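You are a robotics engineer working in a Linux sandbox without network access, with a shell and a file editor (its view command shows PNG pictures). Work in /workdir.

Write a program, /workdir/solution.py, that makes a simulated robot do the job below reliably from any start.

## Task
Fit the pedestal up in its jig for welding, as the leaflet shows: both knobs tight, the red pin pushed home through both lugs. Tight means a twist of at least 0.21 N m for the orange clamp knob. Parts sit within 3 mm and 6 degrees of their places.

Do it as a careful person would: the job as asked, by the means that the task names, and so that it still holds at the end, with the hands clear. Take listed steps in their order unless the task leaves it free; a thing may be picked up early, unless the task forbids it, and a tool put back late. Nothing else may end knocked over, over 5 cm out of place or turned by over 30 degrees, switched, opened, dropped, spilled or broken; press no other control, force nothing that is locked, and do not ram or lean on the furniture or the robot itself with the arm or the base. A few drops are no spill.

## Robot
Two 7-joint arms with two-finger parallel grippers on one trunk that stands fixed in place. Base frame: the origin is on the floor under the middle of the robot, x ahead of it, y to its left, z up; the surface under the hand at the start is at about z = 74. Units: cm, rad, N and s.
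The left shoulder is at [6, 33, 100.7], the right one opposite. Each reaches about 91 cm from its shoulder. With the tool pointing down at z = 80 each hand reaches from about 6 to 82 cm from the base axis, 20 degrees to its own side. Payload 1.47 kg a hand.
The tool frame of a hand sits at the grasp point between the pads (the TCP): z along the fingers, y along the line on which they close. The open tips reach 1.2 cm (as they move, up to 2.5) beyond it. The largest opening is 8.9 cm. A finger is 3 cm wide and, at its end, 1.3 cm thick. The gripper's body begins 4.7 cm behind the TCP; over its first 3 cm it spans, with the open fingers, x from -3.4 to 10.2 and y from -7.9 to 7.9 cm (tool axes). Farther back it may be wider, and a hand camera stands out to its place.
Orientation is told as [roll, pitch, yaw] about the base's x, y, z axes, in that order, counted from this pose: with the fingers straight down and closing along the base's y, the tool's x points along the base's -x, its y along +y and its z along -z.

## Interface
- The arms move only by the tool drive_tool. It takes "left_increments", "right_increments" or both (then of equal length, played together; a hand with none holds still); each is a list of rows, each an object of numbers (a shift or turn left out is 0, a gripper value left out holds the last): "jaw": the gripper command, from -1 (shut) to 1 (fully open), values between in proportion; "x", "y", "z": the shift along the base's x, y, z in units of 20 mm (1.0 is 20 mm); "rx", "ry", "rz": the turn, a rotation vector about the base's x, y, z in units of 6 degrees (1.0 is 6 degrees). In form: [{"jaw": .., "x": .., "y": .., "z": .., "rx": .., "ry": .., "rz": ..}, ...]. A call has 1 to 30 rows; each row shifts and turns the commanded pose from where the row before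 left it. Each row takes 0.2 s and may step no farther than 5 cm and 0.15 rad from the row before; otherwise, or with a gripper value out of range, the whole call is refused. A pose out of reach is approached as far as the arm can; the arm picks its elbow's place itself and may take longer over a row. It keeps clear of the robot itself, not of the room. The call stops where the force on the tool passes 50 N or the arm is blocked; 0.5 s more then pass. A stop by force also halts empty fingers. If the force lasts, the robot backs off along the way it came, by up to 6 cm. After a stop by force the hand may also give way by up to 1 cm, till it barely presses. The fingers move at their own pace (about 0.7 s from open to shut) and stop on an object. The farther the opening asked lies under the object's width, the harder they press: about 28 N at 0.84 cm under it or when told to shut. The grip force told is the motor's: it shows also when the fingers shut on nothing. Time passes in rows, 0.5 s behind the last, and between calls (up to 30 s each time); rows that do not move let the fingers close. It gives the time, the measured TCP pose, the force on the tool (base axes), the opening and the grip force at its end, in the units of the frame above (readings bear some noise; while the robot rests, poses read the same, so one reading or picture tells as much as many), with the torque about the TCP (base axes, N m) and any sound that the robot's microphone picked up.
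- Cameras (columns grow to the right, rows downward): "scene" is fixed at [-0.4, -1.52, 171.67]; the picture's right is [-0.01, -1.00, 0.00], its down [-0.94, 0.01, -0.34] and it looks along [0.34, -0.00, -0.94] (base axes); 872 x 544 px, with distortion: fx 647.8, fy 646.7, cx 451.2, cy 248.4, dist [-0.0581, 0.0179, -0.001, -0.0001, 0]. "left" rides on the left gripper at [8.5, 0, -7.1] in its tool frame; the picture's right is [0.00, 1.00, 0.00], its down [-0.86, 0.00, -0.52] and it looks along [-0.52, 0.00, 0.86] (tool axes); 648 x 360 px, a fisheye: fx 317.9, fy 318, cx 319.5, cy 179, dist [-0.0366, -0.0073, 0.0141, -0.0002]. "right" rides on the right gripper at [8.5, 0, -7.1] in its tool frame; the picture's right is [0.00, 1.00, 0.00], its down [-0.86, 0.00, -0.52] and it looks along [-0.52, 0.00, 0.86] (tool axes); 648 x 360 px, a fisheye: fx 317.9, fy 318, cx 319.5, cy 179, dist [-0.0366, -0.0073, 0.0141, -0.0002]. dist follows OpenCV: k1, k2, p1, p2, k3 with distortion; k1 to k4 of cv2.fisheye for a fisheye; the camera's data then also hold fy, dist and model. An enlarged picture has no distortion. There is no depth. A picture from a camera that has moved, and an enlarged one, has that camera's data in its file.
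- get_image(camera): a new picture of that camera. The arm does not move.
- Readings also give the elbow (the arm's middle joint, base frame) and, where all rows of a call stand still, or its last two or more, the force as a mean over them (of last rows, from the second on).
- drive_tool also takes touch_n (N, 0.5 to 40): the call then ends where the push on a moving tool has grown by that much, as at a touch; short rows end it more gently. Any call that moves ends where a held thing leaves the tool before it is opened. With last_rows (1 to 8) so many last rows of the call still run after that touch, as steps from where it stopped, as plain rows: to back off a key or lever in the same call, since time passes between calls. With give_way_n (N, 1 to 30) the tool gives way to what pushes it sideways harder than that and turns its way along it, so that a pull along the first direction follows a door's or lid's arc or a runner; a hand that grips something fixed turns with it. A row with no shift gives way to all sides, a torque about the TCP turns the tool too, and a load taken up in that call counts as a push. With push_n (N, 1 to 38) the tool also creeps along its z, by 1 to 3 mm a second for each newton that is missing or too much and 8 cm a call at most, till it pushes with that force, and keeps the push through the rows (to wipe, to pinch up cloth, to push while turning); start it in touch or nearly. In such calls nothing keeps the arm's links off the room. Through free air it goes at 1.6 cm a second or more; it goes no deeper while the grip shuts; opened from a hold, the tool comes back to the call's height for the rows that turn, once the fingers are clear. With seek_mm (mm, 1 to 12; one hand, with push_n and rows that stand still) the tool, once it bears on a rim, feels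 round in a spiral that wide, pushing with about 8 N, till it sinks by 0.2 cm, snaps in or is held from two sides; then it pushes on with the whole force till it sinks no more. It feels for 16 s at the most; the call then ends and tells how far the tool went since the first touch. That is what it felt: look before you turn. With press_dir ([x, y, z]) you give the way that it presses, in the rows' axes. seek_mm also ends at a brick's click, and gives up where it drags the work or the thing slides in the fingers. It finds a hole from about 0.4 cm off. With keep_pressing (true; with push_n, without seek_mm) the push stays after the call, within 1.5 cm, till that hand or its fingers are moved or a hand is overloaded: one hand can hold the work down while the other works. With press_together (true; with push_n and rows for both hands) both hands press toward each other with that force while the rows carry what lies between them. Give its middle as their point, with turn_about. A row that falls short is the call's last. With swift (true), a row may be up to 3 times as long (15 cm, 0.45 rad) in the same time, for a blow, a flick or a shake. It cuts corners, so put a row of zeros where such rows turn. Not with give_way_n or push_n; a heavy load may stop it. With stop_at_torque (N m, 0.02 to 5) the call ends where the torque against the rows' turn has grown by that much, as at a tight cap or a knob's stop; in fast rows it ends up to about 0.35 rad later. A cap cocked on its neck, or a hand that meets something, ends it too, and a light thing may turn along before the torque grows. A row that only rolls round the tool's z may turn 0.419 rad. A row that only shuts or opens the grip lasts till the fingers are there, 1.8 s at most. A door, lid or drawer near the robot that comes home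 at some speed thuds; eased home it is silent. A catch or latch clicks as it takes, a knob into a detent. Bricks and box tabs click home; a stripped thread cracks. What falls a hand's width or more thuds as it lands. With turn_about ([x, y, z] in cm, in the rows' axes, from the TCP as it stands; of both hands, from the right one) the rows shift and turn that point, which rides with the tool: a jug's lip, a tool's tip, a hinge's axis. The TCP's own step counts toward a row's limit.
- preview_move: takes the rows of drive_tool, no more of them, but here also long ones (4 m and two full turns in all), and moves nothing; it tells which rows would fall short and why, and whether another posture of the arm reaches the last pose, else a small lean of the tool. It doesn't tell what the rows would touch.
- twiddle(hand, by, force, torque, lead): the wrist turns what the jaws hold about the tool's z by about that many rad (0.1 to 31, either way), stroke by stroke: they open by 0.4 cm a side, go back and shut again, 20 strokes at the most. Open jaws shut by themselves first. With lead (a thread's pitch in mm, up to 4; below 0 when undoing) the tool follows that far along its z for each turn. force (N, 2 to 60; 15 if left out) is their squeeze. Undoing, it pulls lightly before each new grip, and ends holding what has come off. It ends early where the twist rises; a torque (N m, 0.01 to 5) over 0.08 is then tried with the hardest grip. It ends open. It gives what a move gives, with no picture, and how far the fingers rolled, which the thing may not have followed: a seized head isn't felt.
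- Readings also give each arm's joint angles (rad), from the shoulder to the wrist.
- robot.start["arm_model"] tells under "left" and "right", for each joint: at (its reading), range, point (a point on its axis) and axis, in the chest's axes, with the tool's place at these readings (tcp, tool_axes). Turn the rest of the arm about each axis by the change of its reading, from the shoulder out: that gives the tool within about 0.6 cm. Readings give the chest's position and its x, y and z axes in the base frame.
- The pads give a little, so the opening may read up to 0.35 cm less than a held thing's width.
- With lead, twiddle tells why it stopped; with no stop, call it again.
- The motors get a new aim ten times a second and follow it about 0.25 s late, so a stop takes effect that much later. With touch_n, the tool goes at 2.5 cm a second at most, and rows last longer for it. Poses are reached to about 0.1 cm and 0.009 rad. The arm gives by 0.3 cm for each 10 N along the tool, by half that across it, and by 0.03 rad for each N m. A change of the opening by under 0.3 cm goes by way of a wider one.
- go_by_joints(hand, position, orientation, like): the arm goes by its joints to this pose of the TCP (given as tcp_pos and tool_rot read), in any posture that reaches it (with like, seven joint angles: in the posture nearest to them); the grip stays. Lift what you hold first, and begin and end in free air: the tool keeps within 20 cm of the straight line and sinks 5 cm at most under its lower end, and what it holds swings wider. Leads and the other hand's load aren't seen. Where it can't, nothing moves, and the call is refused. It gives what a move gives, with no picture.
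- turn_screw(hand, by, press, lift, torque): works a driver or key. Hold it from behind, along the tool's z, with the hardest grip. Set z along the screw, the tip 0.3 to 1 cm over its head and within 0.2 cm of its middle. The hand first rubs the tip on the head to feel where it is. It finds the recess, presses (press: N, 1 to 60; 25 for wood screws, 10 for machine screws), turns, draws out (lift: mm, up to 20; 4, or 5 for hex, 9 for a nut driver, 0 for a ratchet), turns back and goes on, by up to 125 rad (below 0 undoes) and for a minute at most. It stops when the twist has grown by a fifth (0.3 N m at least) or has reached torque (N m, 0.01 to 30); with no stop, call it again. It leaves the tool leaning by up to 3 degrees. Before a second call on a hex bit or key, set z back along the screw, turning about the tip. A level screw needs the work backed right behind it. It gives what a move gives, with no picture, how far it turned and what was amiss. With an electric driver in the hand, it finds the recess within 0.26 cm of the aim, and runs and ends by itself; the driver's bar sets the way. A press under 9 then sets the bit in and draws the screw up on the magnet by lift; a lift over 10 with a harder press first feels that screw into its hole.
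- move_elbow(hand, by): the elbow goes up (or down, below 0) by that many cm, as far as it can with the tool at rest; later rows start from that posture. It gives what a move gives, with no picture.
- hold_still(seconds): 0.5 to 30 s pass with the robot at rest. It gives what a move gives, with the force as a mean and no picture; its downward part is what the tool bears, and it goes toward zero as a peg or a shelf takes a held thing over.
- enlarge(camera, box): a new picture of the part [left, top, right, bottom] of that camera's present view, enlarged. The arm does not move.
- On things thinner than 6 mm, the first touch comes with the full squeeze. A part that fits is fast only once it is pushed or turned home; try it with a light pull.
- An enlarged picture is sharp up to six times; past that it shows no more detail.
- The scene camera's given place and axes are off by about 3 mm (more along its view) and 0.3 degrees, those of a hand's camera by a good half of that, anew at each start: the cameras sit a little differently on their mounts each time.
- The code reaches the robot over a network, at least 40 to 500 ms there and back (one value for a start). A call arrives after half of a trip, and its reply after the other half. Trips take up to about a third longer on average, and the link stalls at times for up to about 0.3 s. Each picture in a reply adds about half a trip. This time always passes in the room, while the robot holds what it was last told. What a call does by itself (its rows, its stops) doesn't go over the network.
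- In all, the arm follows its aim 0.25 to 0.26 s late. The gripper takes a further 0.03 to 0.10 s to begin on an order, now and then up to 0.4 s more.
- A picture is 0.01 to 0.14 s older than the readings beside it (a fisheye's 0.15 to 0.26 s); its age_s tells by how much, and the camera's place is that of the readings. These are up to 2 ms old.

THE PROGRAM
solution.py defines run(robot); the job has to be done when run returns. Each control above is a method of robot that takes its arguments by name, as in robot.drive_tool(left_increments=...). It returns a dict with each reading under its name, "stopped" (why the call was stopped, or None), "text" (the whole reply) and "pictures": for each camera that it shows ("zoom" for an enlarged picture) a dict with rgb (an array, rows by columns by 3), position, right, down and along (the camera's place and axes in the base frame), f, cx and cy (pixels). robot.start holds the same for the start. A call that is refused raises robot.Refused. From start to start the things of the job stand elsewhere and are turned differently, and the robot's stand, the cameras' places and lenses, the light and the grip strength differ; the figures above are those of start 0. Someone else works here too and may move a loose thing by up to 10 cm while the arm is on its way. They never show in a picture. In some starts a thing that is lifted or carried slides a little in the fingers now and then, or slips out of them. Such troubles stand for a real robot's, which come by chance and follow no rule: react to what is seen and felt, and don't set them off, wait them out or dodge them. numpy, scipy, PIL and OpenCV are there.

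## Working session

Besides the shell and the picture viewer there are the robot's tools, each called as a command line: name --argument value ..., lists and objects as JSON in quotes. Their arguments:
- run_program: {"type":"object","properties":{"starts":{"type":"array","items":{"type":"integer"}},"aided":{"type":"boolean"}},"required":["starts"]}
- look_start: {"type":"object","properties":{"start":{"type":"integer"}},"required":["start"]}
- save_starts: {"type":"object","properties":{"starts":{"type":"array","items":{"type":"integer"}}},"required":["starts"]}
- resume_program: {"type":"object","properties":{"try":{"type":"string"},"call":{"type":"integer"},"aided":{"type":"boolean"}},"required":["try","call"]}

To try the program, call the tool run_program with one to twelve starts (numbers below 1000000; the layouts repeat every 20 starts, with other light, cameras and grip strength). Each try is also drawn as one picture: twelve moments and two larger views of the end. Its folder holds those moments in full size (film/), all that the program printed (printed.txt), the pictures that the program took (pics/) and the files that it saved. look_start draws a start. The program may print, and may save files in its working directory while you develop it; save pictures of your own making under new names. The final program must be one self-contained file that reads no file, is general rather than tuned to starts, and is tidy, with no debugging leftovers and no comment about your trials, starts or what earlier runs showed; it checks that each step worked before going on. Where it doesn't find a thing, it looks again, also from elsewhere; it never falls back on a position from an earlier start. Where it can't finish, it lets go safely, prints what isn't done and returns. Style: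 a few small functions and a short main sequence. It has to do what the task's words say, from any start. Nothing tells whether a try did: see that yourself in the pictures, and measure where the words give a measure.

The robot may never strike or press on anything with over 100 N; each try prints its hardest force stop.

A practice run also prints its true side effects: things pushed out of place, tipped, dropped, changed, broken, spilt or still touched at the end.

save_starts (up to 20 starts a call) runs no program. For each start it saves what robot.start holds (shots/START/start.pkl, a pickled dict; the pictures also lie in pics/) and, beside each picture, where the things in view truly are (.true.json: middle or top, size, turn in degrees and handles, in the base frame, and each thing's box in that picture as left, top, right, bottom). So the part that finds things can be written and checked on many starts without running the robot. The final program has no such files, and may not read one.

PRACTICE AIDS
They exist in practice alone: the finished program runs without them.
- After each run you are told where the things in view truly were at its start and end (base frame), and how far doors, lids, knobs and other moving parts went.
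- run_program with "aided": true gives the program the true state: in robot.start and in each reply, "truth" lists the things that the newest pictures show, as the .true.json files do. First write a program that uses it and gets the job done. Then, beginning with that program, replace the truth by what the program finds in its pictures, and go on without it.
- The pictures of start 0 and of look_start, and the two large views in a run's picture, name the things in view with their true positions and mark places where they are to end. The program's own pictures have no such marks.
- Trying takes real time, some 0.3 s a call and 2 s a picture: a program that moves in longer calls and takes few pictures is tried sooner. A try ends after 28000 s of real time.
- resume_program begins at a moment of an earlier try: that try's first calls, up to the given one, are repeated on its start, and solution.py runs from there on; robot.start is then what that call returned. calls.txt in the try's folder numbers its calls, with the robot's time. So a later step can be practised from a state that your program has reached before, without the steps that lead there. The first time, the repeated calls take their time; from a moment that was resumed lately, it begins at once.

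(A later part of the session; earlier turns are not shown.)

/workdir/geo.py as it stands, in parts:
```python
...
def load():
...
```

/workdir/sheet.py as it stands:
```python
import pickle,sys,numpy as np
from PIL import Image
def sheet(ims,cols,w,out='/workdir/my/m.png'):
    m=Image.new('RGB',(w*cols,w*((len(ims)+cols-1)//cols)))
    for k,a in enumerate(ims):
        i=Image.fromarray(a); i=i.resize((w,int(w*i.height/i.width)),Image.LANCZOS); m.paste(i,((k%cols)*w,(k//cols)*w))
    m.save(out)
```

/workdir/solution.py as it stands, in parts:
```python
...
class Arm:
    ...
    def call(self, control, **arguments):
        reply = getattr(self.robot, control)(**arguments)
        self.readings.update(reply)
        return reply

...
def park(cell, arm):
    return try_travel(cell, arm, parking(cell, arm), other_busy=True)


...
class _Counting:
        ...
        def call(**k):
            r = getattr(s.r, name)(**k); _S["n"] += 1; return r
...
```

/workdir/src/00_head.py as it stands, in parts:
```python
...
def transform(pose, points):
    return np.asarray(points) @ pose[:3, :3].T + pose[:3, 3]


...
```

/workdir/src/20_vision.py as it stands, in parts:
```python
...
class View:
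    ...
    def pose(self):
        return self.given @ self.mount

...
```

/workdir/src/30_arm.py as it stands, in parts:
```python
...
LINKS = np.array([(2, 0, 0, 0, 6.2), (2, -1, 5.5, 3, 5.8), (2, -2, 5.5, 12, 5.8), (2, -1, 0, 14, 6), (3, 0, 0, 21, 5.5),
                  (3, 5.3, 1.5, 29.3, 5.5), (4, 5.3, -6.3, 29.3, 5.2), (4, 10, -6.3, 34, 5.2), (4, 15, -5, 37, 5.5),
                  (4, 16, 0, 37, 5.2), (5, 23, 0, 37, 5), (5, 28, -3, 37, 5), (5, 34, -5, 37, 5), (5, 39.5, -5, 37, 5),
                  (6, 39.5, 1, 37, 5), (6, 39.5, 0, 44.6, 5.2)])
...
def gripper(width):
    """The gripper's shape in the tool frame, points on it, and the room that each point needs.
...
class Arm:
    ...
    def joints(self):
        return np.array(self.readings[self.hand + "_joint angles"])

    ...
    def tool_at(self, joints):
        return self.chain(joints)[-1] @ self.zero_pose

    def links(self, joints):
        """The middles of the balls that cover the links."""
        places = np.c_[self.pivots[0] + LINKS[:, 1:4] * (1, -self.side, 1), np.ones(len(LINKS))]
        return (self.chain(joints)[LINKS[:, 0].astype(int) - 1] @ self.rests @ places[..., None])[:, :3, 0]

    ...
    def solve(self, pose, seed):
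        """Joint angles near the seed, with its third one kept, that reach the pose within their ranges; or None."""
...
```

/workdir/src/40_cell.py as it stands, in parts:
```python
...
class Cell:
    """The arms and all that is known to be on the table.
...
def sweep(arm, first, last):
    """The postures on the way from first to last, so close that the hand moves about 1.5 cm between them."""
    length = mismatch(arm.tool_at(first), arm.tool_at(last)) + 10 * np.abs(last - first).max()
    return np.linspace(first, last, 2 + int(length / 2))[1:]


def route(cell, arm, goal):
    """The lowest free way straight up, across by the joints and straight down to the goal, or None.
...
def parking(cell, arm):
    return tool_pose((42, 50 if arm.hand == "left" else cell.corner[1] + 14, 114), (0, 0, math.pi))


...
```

View /workdir/runs/039_start135/film.png

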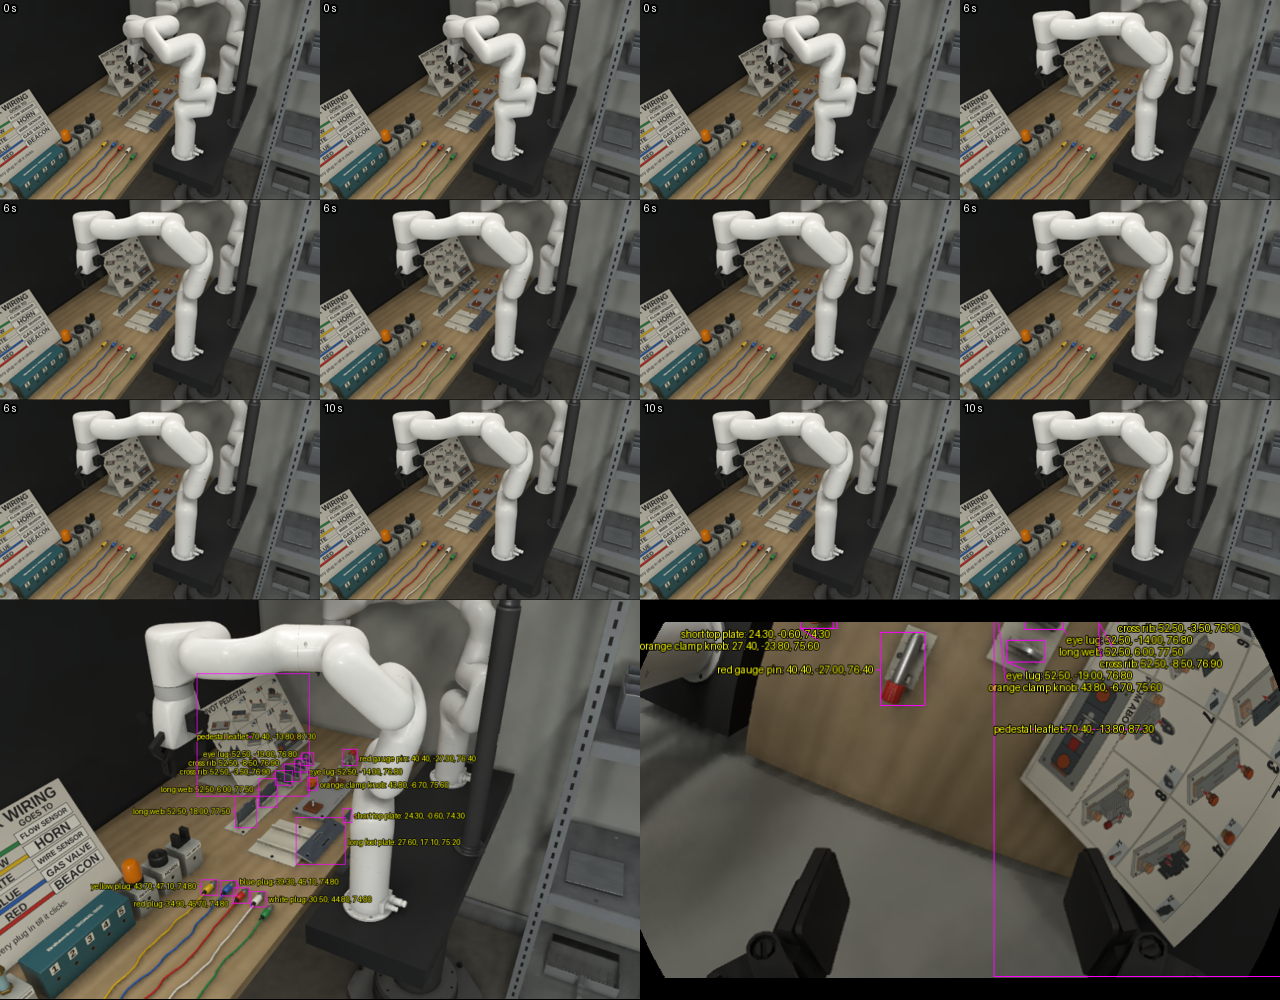

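```bash
cd /workdir && ls shots | tr '\n' ' '; python3 - <<'E'
import pickle,glob,numpy as np
for d in sorted(glob.glob('shots/*/start.pkl'),key=lambda s:int(s.split('/')[1])):
    s=pickle.load(open(d,'rb'))
    print(d.split('/')[1], s['right_tcp_pos'], s['right_elbow'], np.round(s['right_joint angles'],2), s['left_tcp_pos'], s['left_elbow'])
E
```

```text
0 1 10 11 12 13 14 15 16 17 18 19 2 3 4 5 6 7 8 9 0 [54.03, -34.92, 101.02] [13.88, -20.83, 126.73] [-1.77 -0.5   1.48  1.88  0.51  1.35  2.71] [44.43, 12.99, 101.07] [7.63, 33.6, 130.36]
1 [40.88, -49.36, 109.48] [5.6, -25.47, 129.63] [-1.16 -0.39  0.58  1.99  0.21  1.48  2.5 ] [46.27, -0.78, 101.28] [14.09, 27.01, 128.7]
2 [39.92, -35.27, 108.31] [2.43, -17.06, 125.27] [-1.13 -0.71  0.72  2.13  0.44  1.59  2.61] [46.22, -2.41, 105.99] [14.37, 25.99, 128.52]
3 [42.04, -48.36, 104.17] [6.24, -25.52, 129.5] [-1.16 -0.38  0.64  2.12  0.23  1.34  2.53] [46.21, -2.39, 101.46] [14.79, 26.81, 128.14]
4 [42.57, -32.23, 104.98] [2.96, -17.08, 126.05] [-1.13 -0.67  0.85  2.15  0.49  1.48  2.7 ] [46.13, 3.67, 99.53] [12.45, 28.99, 129.38]
5 [38.13, -26.25, 110.31] [0.68, -45.02, 127.05] [ 0.97 -0.61 -0.52  2.11 -0.29  1.58 -2.62] [51.83, 3.01, 99.94] [18.23, 29.09, 127.73]
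6 [42.38, -41.28, 102.27] [4.71, -20.53, 127.57] [-1.2  -0.55  0.79  2.22  0.39  1.34  2.56] [51.07, 1.27, 105.68] [17.71, 27.47, 127.69]
7 [44.0, -30.27, 100.16] [3.42, -17.03, 125.44] [-1.15 -0.67  0.98  2.23  0.55  1.36  2.72] [38.72, 5.82, 106.92] [5.63, 32.89, 130.42]
8 [32.68, -21.56, 102.23] [-7.36, -36.73, 126.76] [ 0.3  -0.66  0.08  2.46  0.05  1.34 -2.79] [38.57, 6.86, 108.29] [5.23, 33.36, 130.53]
9 [53.14, -29.24, 100.68] [11.9, -18.79, 126.39] [-1.61 -0.53  1.42  1.91  0.54  1.35  2.8 ] [43.76, 15.08, 105.11] [6.53, 35.76, 130.36]
10 [44.56, -36.88, 108.37] [4.53, -22.9, 128.65] [-1.07 -0.46  0.76  2.01  0.31  1.48  2.75] [46.27, 0.18, 99.63] [13.85, 27.64, 128.91]
11 [41.77, -48.6, 108.7] [5.93, -25.59, 129.73] [-1.14 -0.37  0.6   2.    0.21  1.46  2.54] [38.62, -6.52, 106.06] [11.92, 26.43, 129.19]
12 [47.97, -37.64, 100.45] [6.78, -26.76, 129.75] [-1.05 -0.29  0.85  2.12  0.23  1.22  2.84] [45.65, 7.57, 102.76] [9.73, 30.37, 129.98]
13 [43.97, -44.33, 99.86] [6.66, -24.03, 129.05] [-1.2  -0.4   0.8   2.22  0.3   1.23  2.59] [46.27, 0.69, 107.93] [13.55, 27.97, 129.03]
14 [47.13, -40.72, 101.08] [6.81, -27.3, 129.83] [-1.04 -0.28  0.77  2.12  0.21  1.23  2.78] [46.25, -1.3, 110.16] [14.63, 26.5, 128.34]
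15 [39.31, -24.44, 104.25] [-1.75, -35.64, 129.38] [ 0.31 -0.46 -0.05  2.26 -0.02  1.34 -2.87] [44.69, 12.03, 104.5] [7.46, 32.6, 130.5]
16 [46.25, -44.36, 102.45] [8.58, -24.74, 129.28] [-1.34 -0.36  0.93  2.08  0.3   1.3   2.61] [39.04, -2.97, 109.94] [10.45, 28.45, 129.86]
17 [45.82, -35.16, 102.88] [4.78, -23.69, 128.89] [-1.02 -0.42  0.81  2.13  0.31  1.32  2.81] [45.79, 6.74, 102.06] [10.49, 30.33, 129.82]
18 [44.53, -46.08, 105.24] [9.14, -22.36, 128.29] [-1.46 -0.46  0.92  2.04  0.36  1.4   2.49] [38.87, -4.62, 107.47] [10.95, 27.91, 129.55]
19 [45.1, -34.38, 102.08] [4.06, -23.46, 128.73] [-0.98 -0.44  0.79  2.17  0.32  1.3   2.82] [45.27, 9.58, 103.06] [8.51, 31.57, 130.3]
```

save_starts --starts '[135,155,175,195,215,145,165,185,205,148,168,188,208]'

```text
shots/135: start.pkl, pics/000_scene.true.json, pics/000_right.true.json, pics/000_left.true.json
shots/155: start.pkl, pics/000_scene.true.json, pics/000_right.true.json, pics/000_left.true.json
shots/175: start.pkl, pics/000_scene.true.json, pics/000_right.true.json, pics/000_left.true.json
shots/195: start.pkl, pics/000_scene.true.json, pics/000_right.true.json, pics/000_left.true.json
shots/215: start.pkl, pics/000_scene.true.json, pics/000_right.true.json, pics/000_left.true.json
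shots/145: start.pkl, pics/000_scene.true.json, pics/000_right.true.json, pics/000_left.true.json
shots/165: start.pkl, pics/000_scene.true.json, pics/000_right.true.json, pics/000_left.true.json
shots/185: start.pkl, pics/000_scene.true.json, pics/000_right.true.json, pics/000_left.true.json
shots/205: start.pkl, pics/000_scene.true.json, pics/000_right.true.json, pics/000_left.true.json
shots/148: start.pkl, pics/000_scene.true.json, pics/000_right.true.json, pics/000_left.true.json
shots/168: start.pkl, pics/000_scene.true.json, pics/000_right.true.json, pics/000_left.true.json
shots/188: start.pkl, pics/000_scene.true.json, pics/000_right.true.json, pics/000_left.true.json
shots/208: start.pkl, pics/000_scene.true.json, pics/000_right.true.json, pics/000_left.true.json
```

```bash
cd /workdir && grep -h -m1 -o "no route.*" runs/03[69]*/notes.txt | head; for d in runs/036_* runs/039_*; do echo -n "$d: "; grep -m2 "travel right" $d/notes.txt | cut -c1-130 | head -1; done; grep -n "corner" src/*.py hooks.py off.py sim.py | cut -c1-170; sed -n 1,60p off.py
```

```text
no route left [ 57.804 -20.285  81.747]
no route right [41.97  -9.96  86.303]
no route left [37.71  -1.835 99.66 ]
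no route left [ 31.517 -24.696  90.968]
no route right [25.859 19.695 81.772]
no route left [37.821 -1.916 99.665]
no route left [ 16.704 -24.444  90.793]
no route left [32.71  3.13 99.65]
no route left [29.033 -9.619 99.624]
no route left [29.016 -4.69  99.639]
runs/036_start120: #2 t7 c2 travel right [ 42. -33. 114.] [-0.019 -0.368  0.016  1.911  0.003  1.597 -0.002] 114.000
runs/036_start121: #2 t7 c1 travel right [ 42.   -32.99 114.  ] [-0.014 -0.37   0.01   1.913  0.003  1.597 -0.002] 114.000
runs/036_start123: #2 t7 c1 travel right [ 42.   -32.99 114.  ] [-0.014 -0.374  0.01   1.916  0.002  1.593 -0.002] 114.000
runs/036_start125: #2 t7 c1 travel right [ 42. -33. 114.] [-0.021 -0.367  0.017  1.906  0.005  1.604 -0.003] 114.000
runs/036_start127: #2 t8 c1 travel right [ 42. -33. 114.] [-0.037 -0.368  0.03   1.909  0.009  1.599 -0.007] 114.000
runs/036_start128: #2 t7 c1 travel right [ 42.    -33.018 114.   ] [-0.024 -0.367  0.016  1.908  0.007  1.602 -0.009] 114.000
runs/036_start129: #2 t8 c1 travel right [ 42.    -32.988 114.   ] [ 0.016 -0.37  -0.012  1.911 -0.003  1.599  0.003] 114.000
runs/036_start133: #2 t7 c1 travel right [ 42.    -33.008 114.   ] [ 0.002 -0.368  0.     1.909 -0.002  1.599  0.003] 114.000
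runs/039_start122: #2 t7 c1 travel right [ 42.   -32.99 114.  ] [ 0.014 -0.365 -0.007  1.908 -0.007  1.6    0.007] 114.000
runs/039_start124: #2 t7 c1 travel right [ 42.   -32.98 114.  ] [-0.04  -0.37   0.03   1.911  0.012  1.597 -0.016] 114.000
runs/039_start126: #2 t7 c1 travel right [ 42. -33. 114.] [-0.005 -0.368  0.005  1.911  0.     1.597  0.   ] 114.000
runs/039_start130: #2 t8 c2 travel right [ 42. -33. 114.] [-0.04  -0.367  0.03   1.908  0.014  1.6   -0.014] 114.000
runs/039_start131: #2 t7 c1 travel right [ 42.   -32.99 114.  ] [-0.038 -0.368  0.03   1.909  0.01   1.6   -0.01 ] 114.000
runs/039_start132: #2 t7 c1 travel right [ 42.    -32.998 114.   ] [-0.021 -0.367  0.016  1.909  0.003  1.6   -0.007] 114.000
runs/039_start134: #2 t8 c2 travel right [ 42. -33. 114.] [-0.007 -0.363  0.007  1.904  0.     1.604  0.003] 114.000
runs/039_start135: #2 t6 c2 travel right [ 42.   -33.01 114.  ] [ 0.813 -0.243 -0.656  2.    -0.113  1.332 -2.023] 114.000
src/10_shapes.py:3:def rectangle(length, width, x=0.0, y=0.0, corner=0.0):
src/10_shapes.py:5:    centres = signs * (length / 2 - corner, width / 2 - corner) + (x, y)
src/10_shapes.py:6:    if not corner:
src/10_shapes.py:8:    return np.vstack([arc(corner, k * QUARTER, (k + 1) * QUARTER, 5) + c for k, c in enumerate(centres)])
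src/10_shapes.py:145:    "foot plate": sheet(rectangle(19.13, 5.74, corner=0.45), PLATE,
src/10_shapes.py:147:    "top plate": sheet(rectangle(9.93, 5.74, corner=0.25), PLATE,
src/40_cell.py:14:    corner is the table's front right corner, once seen; lost tells for a kind of part where one was last lost.
src/40_cell.py:22:        self.corner = self.arms[0].pivots[0, :2] - (0, 14)
src/40_cell.py:138:    return tool_pose((42, 50 if arm.hand == "left" else cell.corner[1] + 14, 114), (0, 0, math.pi))
src/40_cell.py:148:    inward = unit(np.r_[(cell.corner[0] + 15, 10 * arm.side) - arm.aim[:2, 3], 0])
src/50_search.py:38:        on_table = (places[..., :2] > cell.corner - 2).all(-1)
src/50_search.py:103:    if not (whole and is_free(cell, thing) and (thing.middle()[:2] > cell.corner).all()):
src/50_search.py:259:    """Finds the table's front right corner. Beyond its right end there may be a wall."""
src/50_search.py:261:    cell.corner = np.percentile(grid[wood][:, :2], 0.3, axis=0)
src/50_search.py:262:    cell.add(wall(cell.corner[1]))
src/50_search.py:268:    unknown &= (grid[..., :2] > cell.corner + 2).all(-1) & (np.abs(grid[..., 1] - cell.jig.pose[1, 3]) > 38)
src/50_search.py:282:    corners, slope = rectangle(np.linalg.norm(LEAFLET_TOP), 42), unit(np.r_[LEAFLET_TOP, 0])
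src/50_search.py:283:    rim = np.linspace(corners, np.roll(corners, 1, 0), 14)[1:-1].reshape(-1, 2)
src/50_search.py:284:    outward = np.sign(rim) * np.isclose(np.abs(rim), corners[0])
src/50_search.py:285:    pairs = [(rim + side * outward + (corners[0, 0], 0)) @ [slope, Z] for side in (-0.5, 0.5)]
src/50_search.py:314:        cell.things = [wall(cell.corner[1])]
src/65_pick.py:76:    return pose[0, 3] < cell.corner[0] + 3 or not cell.is_clear(points, -0.1, part)
src/65_pick.py:182:    places = itertools.product(cell.corner[0] + np.arange(6, 30, 3), y + np.arange(-21, 19, 3), [TABLE_Z])
src/65_pick.py:206:        if (points[:, 0].min() > cell.corner[0] + 1.5 and mismatch(part.alike(pose), pose) > 2
hooks.py:19:    _pk.dump(dict(things=[_pack(t) for t in cell.things], mounts=[a.mount for a in cell.arms], start=_S["start"], index=index, corner=cell.corner), open("stat
hooks.py:39:                cell.arms[0].readings.update({k: v for k, v in now.items() if k != "pictures"}); cell.corner = st.get("corner", np.array([20., -58]))
off.py:27:    r=R(); r.start=pickle.load(open(f'/workdir/shots/{start}/start.pkl','rb')); c=Cell(r); c.things=T; c.corner=np.array([20.,-58]); c.jig=[t for t in T if t.ki
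sim.py:8:    if a[0]=='SETBACK' and 'slipped' not in s and R.first: R.first=False; pickle.dump(dict(corner=R.cell.corner,things=[dict(kind=t.kind,pose=t.pose,place=t.plac
sim.py:80:        if c[0]<cell.corner[0]+2 or c[1]<cell.corner[1]+5 or c[0]>cell.jig.pose[0,3]+22: continue
sim.py:116:        R.attach(cell); cell.corner=st['corner']; cell.things=[unpack(t) for t in st['things']]; cell.jig=[t for t in cell.things if t.kind=='jig'][0]
import pickle,glob,time
from sheet import sheet as contact
exec(''.join(open(f).read() for f in sorted(glob.glob('/workdir/src/[0-9]*.py'))))
np.set_printoptions(precision=3,suppress=True,linewidth=170)
def draw(view,things,screens=(),up=1,crop=None):
    im=cv2.resize(view.rgb,None,fx=up,fy=up,interpolation=cv2.INTER_CUBIC)
    allp=[]
    for t in things:
        e=sights(t,[view],screens)[0][1]; p,px,d,n=view.contour(t.pose,e); _,_,g,w,s=view.match(t.pose,e,.03)
        ok=w*np.exp(-.5*(g/np.hypot(.04,.7*s))**2)>.5; allp.append(px)
        for (u,v),o in zip((px+.5)*up-.5,ok): cv2.circle(im,(int(u*16),int(v*16)),14,(0,255,0) if o else (255,0,255),-1,cv2.LINE_AA,4)
    if crop and len(allp[0]):
        p=np.vstack(allp)*up; c=(p.min(0)+p.max(0))/2; r=int((p.max(0)-p.min(0)).max()/2*crop)
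        im=cv2.getRectSubPix(im,(2*r,2*r),tuple(map(float,c)))
    return im
def note(*a): pass
def keep(*a): pass
def unpack(d):
    t=Thing(d['kind'],d['pose'],d['box'] and Shape(*[block(*b) for b in d['box']])); t.place=d['place']; return t
def kept(f):
    d=pickle.load(open(glob.glob(f)[0],'rb')); T=[unpack(t) for t in d['things']]; V=[]
    for v in d['views']:
        g=v['given']; V.append(View(dict(rgb=cv2.imdecode(v['rgb'],1),position=g[:3,3],right=g[:3,0],down=g[:3,1],along=g[:3,2],f=v['f'],cx=v['c'][0],cy=v['c'][1]),v['mount'],[unpack(t) for t in v['screens']]))
    return (None if d['part'] is None else T[d['part']]),V,T,d
def fake_cell(T,start=2):
    class R: pass
    r=R(); r.start=pickle.load(open(f'/workdir/shots/{start}/start.pkl','rb')); c=Cell(r); c.things=T; c.corner=np.array([20.,-58]); c.jig=[t for t in T if t.kind=='jig'][0]; return c
```

```bash
cd /workdir && cat > t45.py <<'E'
from off import *
class R: pass
for s in sorted(int(d.split('/')[1]) for d in glob.glob('shots/*/start.pkl')):
    if s%20 not in (5,8,15,9,0,7): continue
    r=R(); r.start=pickle.load(open(f'shots/{s}/start.pkl','rb')); c=Cell(r); a=c.arms[0]
    L=a.links(a.joints); m=(L[:,1]-LINKS[:,4]).min()
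    w=route(c,a,parking(c,a)); 
    first=a.solve(w[0],a.joints); sw=sweep(a,first,w[2])
    ms=[(a.links(j)[:,1]-LINKS[:,4]).min() for j in sw]
    hs=[transform(a.tool_at(j),gripper(8.9)[1])[:,1].min() for j in sw]
    print(s,a.joints.round(2),a.pose[:3,3].round(1),'links',round(m,1),'->',round(min(ms),1),round(ms[-1],1),'hand',round(hs[0],1),round(min(hs),1),round(hs[-1],1))
r=R(); r.start=pickle.load(open(f'shots/135/start.pkl','rb')); c=Cell(r); a=c.arms[0]
for j in ([0.813,-0.243,-0.656,2.0,-0.113,1.332,-2.023],[0.756,-0.257,-0.604,1.993,-0.112,1.356,-1.815]):
    L=a.links(np.array(j)); print((L[:,1]-LINKS[:,4]).round(1), transform(a.tool_at(np.array(j)),gripper(8.9)[1])[:,1].min())
for f in glob.glob('runs/0[23]*_start*/state*.pkl'):
    pass
E
python3 t45.py; for d in runs/036_start125 runs/036_start128 runs/036_start120 runs/039_start122; do ls $d | head -30 | tr '\n' ' '; echo; done
```

```text
0 [-1.77 -0.5   1.48  1.88  0.51  1.35  2.71] [ 54.  -34.9 101. ] links -41.3 -> -44.5 -44.5 hand -43.6 -43.6 -42.2
5 [ 0.97 -0.61 -0.52  2.11 -0.29  1.58 -2.62] [ 38.1 -26.2 110.3] links -55.6 -> -55.2 -44.5 hand -35.7 -42.2 -42.2
7 [-1.15 -0.67  0.98  2.23  0.55  1.36  2.72] [ 44.  -30.3 100.2] links -39.2 -> -44.5 -44.5 hand -39.2 -42.2 -42.2
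8 [ 0.3  -0.66  0.08  2.46  0.05  1.34 -2.79] [ 32.7 -21.6 102.2] links -47.8 -> -47.6 -44.5 hand -31.0 -42.2 -42.2
9 [-1.61 -0.53  1.42  1.91  0.54  1.35  2.8 ] [ 53.1 -29.2 100.7] links -39.2 -> -44.5 -44.5 hand -38.2 -42.2 -42.2
15 [ 0.31 -0.46 -0.05  2.26 -0.02  1.34 -2.87] [ 39.3 -24.4 104.2] links -47.1 -> -47.0 -44.5 hand -33.9 -42.2 -42.2
135 [ 1.09 -0.18 -0.88  2.03 -0.14  1.23 -2.88] [ 49.9 -26.4 101.1] links -47.8 -> -48.4 -44.5 hand -36.0 -42.2 -42.2
145 [-1.22 -0.37  0.96  2.1   0.32  1.28  2.75] [ 47.6 -38.  101.8] links -44.7 -> -44.5 -44.5 hand -46.8 -46.8 -42.2
148 [-1.09 -0.44  0.97  2.18  0.38  1.24  2.84] [ 46.6 -32.1  99.6] links -39.6 -> -44.5 -44.5 hand -41.2 -42.2 -42.2
155 [ 0.56 -0.36 -0.19  2.14 -0.07  1.35 -2.74] [ 41.4 -20.8 105.4] links -47.8 -> -47.7 -44.5 hand -30.4 -42.2 -42.2
165 [-1.18 -0.39  0.78  2.07  0.28  1.36  2.64] [ 45.  -43.  104.8] links -48.8 -> -48.5 -44.5 hand -51.8 -51.8 -42.2
168 [-1.1  -0.61  0.91  2.14  0.48  1.43  2.78] [ 44.2 -30.  103.8] links -39.2 -> -44.5 -44.5 hand -39.0 -42.2 -42.2
175 [ 0.35 -0.44 -0.06  2.23 -0.03  1.34 -2.84] [ 39.9 -23.5 104.6] links -47.2 -> -47.1 -44.5 hand -33.0 -42.2 -42.2
185 [-1.16 -0.36  0.76  1.93  0.25  1.49  2.69] [ 45.5 -42.  109.4] links -48.2 -> -47.8 -44.5 hand -50.8 -50.8 -42.2
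188 [ 0.34 -0.61  0.08  2.4   0.04  1.35 -2.75] [ 33.5 -20.2 103. ] links -47.7 -> -47.6 -44.5 hand -29.7 -42.2 -42.2
195 [ 0.55 -0.35 -0.18  2.17 -0.06  1.32 -2.74] [ 41.6 -20.4 104.3] links -47.6 -> -47.5 -44.5 hand -30.0 -42.2 -42.2
205 [-0.99 -0.68  0.63  2.19  0.38  1.53  2.66] [ 38.8 -35.7 107.4] links -41.5 -> -44.5 -44.5 hand -44.7 -44.9 -42.2
208 [ 0.35 -0.39 -0.16  2.07 -0.06  1.46 -2.94] [ 42.  -27.7 109. ] links -47.3 -> -47.2 -44.5 hand -37.1 -42.2 -42.2
215 [ 0.49 -0.39 -0.15  2.14 -0.06  1.4  -2.78] [ 40.7 -22.  106.7] links -47.8 -> -47.7 -44.5 hand -31.6 -42.2 -42.2
[-39.2 -36.3 -38.5 -42.2 -42.2 -41.4 -48.7 -48.3 -46.6 -41.2 -39.6 -41.6 -42.3 -41.2 -35.4 -35.1] -37.32717849011425
[-39.2 -36.  -38.2 -42.1 -42.2 -41.5 -48.8 -48.3 -46.7 -41.4 -39.8 -41.8 -42.6 -41.5 -35.7 -35.4] -37.50670295012763
calls.txt film film.png k001_survey_.pkl k002_leaflet_leaflet.pkl k003_jig_jig.pkl k004_found_.pkl k005_loc_top.pkl k006_pick_top.pkl k007_loc_foot.pkl k008_pick_foot.pkl k009_held_foot.pkl k010_held_foot.pkl k011_placed_foot.pkl k012_loc_knob.pkl k013_pick_knob.pkl k014_held_knob.pkl k015_held_knob.pkl k016_held_knob.pkl k017_placed_knob.pkl k018_loc_knob.pkl k019_pick_knob.pkl k020_held_knob.pkl k021_held_knob.pkl k022_held_knob.pkl k023_placed_knob.pkl k024_loc_web.pkl k025_pick_web.pkl k026_held_web.pkl k027_held_web.pkl 
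calls.txt film film.png k001_survey_.pkl k002_leaflet_leaflet.pkl k003_jig_jig.pkl k004_found_.pkl k005_loc_foot.pkl k006_pick_foot.pkl k007_held_foot.pkl k008_held_foot.pkl k009_placed_foot.pkl k010_loc_knob.pkl k011_pick_knob.pkl k012_held_knob.pkl k013_held_knob.pkl k014_held_knob.pkl k015_placed_knob.pkl k016_loc_knob.pkl k017_pick_knob.pkl k018_held_knob.pkl k019_held_knob.pkl k020_held_knob.pkl k021_placed_knob.pkl k022_loc_web.pkl k023_pick_web.pkl k024_held_web.pkl k025_held_web.pkl k026_held_web.pkl k027_placed_web.pkl 
calls.txt film film.png k001_survey_.pkl k002_leaflet_leaflet.pkl k003_jig_jig.pkl k004_found_.pkl k005_loc_foot.pkl k006_pick_foot.pkl k007_held_foot.pkl k008_held_foot.pkl k009_placed_foot.pkl k010_loc_knob.pkl k011_pick_knob.pkl k012_held_knob.pkl k013_held_knob.pkl k014_held_knob.pkl k015_placed_knob.pkl k016_loc_knob.pkl k017_pick_knob.pkl k018_inspect_.pkl k019_loc_knob.pkl k020_loc_knob.pkl k021_search_.pkl k022_inspect_.pkl k023_loc_knob.pkl k024_pick_knob.pkl k025_held_knob.pkl k026_held_knob.pkl k027_held_knob.pkl 
calls.txt film film.png k001_survey_.pkl k002_leaflet_leaflet.pkl k003_jig_jig.pkl k004_found_.pkl k005_loc_foot.pkl k006_pick_foot.pkl k007_held_foot.pkl k008_held_foot.pkl k009_placed_foot.pkl k010_loc_knob.pkl k011_pick_knob.pkl k012_held_knob.pkl k013_held_knob.pkl k014_held_knob.pkl k015_placed_knob.pkl k016_loc_knob.pkl k017_pick_knob.pkl k018_held_knob.pkl k019_held_knob.pkl k020_held_knob.pkl k021_placed_knob.pkl k022_loc_web.pkl k023_pick_web.pkl k024_held_web.pkl k025_held_web.pkl k026_held_web.pkl k027_placed_web.pkl 
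```

```bash
cd /workdir && cat build.py; cat e_go.py | head -20; cat > e_elbow.py <<'E'
def run(robot):
    cell = Cell(robot)
    for arm in cell.arms[::-1]:
        print(arm.hand, arm.joints, arm.readings[arm.hand + "_elbow"])
        r = arm.call("move_elbow", hand=arm.hand, by=10.0)
        print("  ->", arm.joints, r[arm.hand + "_elbow"], r["stopped"], round((arm.links(arm.joints)[:, 1] - LINKS[:, 4]).min(), 1), r["t"], r["text"].split("stops so far")[-1][:150].replace("\n", "|"), "leant" in r["text"])
        try:
            park(cell, arm)
        except Trouble as t:
            print(t)
        print("  parked", arm.joints, "leant" in arm.readings["text"])
E
python3 build.py exp=e_elbow.py && tail -15 solution.py
```

```text
"""build.py [final] [key=value ...]"""
import glob,re,sys
src=''.join(open(f).read() for f in sorted(glob.glob('/workdir/src/[0-9]*.py')))
if 'final' in sys.argv:
    src=''.join(l for l in src.splitlines(True) if not re.match(r'\s*(note|keep)\(',l))
else:
    opt={a.split('=')[0]:eval(a.split('=')[1]) if a.split('=')[1][0].isdigit() and not a.startswith('run') else a.split('=')[1] for a in sys.argv[1:]}
    if 'run' in opt:
        d=glob.glob(f"/workdir/runs/{opt['run']}*")[0]; opt['resume']=f"{d}/state_{opt['part']:02d}.pkl"
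        opt['call']=int([l for l in open(d+'/notes.txt') if l.rstrip().endswith(f"checkpoint {opt['part']}")][0].split()[0][1:]); print(d,opt['call'])
    src+=f'\nOPTIONS = {opt!r}\n'+open('/workdir/hooks.py').read()+(open('/workdir/'+opt['exp']).read() if 'exp' in opt else '')
open('/workdir/solution.py','w').write(src); compile(src,'solution.py','exec')

def solve3(arm, pose, j3):
    joints, free = np.array([0, 0, j3, 1.9, 0, 1.2, 0]), [0, 1, 3, 4, 5, 6]
    for _ in range(40):
        tool, pivots, axes = arm.chain(joints)
        error = np.r_[(pose - tool)[:3, 3] / 30, rotation_vector(pose[:3, :3] @ tool[:3, :3].T)]
        jacobian = np.c_[np.cross(axes, tool[:3, 3] - pivots) / 30, axes].T[:, free]
        step = jacobian.T @ np.linalg.solve(jacobian @ jacobian.T + 0.001 * np.eye(6), error)
        joints[free] += step * min(1, 0.7 / np.abs(step).max())
    joints[6] = math.remainder(joints[6], 2 * math.pi)
    return joints
def minnorm(arm, joints, poses):
    joints = joints.copy()
    for pose in poses:
        for _ in range(3):
            tool, pivots, axes = arm.chain(joints)
            error = np.r_[(pose - tool)[:3, 3] / 30, rotation_vector(pose[:3, :3] @ tool[:3, :3].T)]
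            joints += np.linalg.pinv(np.c_[np.cross(axes, tool[:3, 3] - pivots) / 30, axes].T) @ error
    return joints
def _run(robot):
        globals()["fit_part"] = _fp
        _run(robot); note("END")
    except Exception:
        note("EXC", traceback.format_exc()[-900:]); print(traceback.format_exc()[-300:])
def run(robot):
    cell = Cell(robot)
    for arm in cell.arms[::-1]:
        print(arm.hand, arm.joints, arm.readings[arm.hand + "_elbow"])
        r = arm.call("move_elbow", hand=arm.hand, by=10.0)
        print("  ->", arm.joints, r[arm.hand + "_elbow"], r["stopped"], round((arm.links(arm.joints)[:, 1] - LINKS[:, 4]).min(), 1), r["t"], r["text"].split("stops so far")[-1][:150].replace("\n", "|"), "leant" in r["text"])
        try:
            park(cell, arm)
        except Trouble as t:
            print(t)
        print("  parked", arm.joints, "leant" in arm.readings["text"])
```

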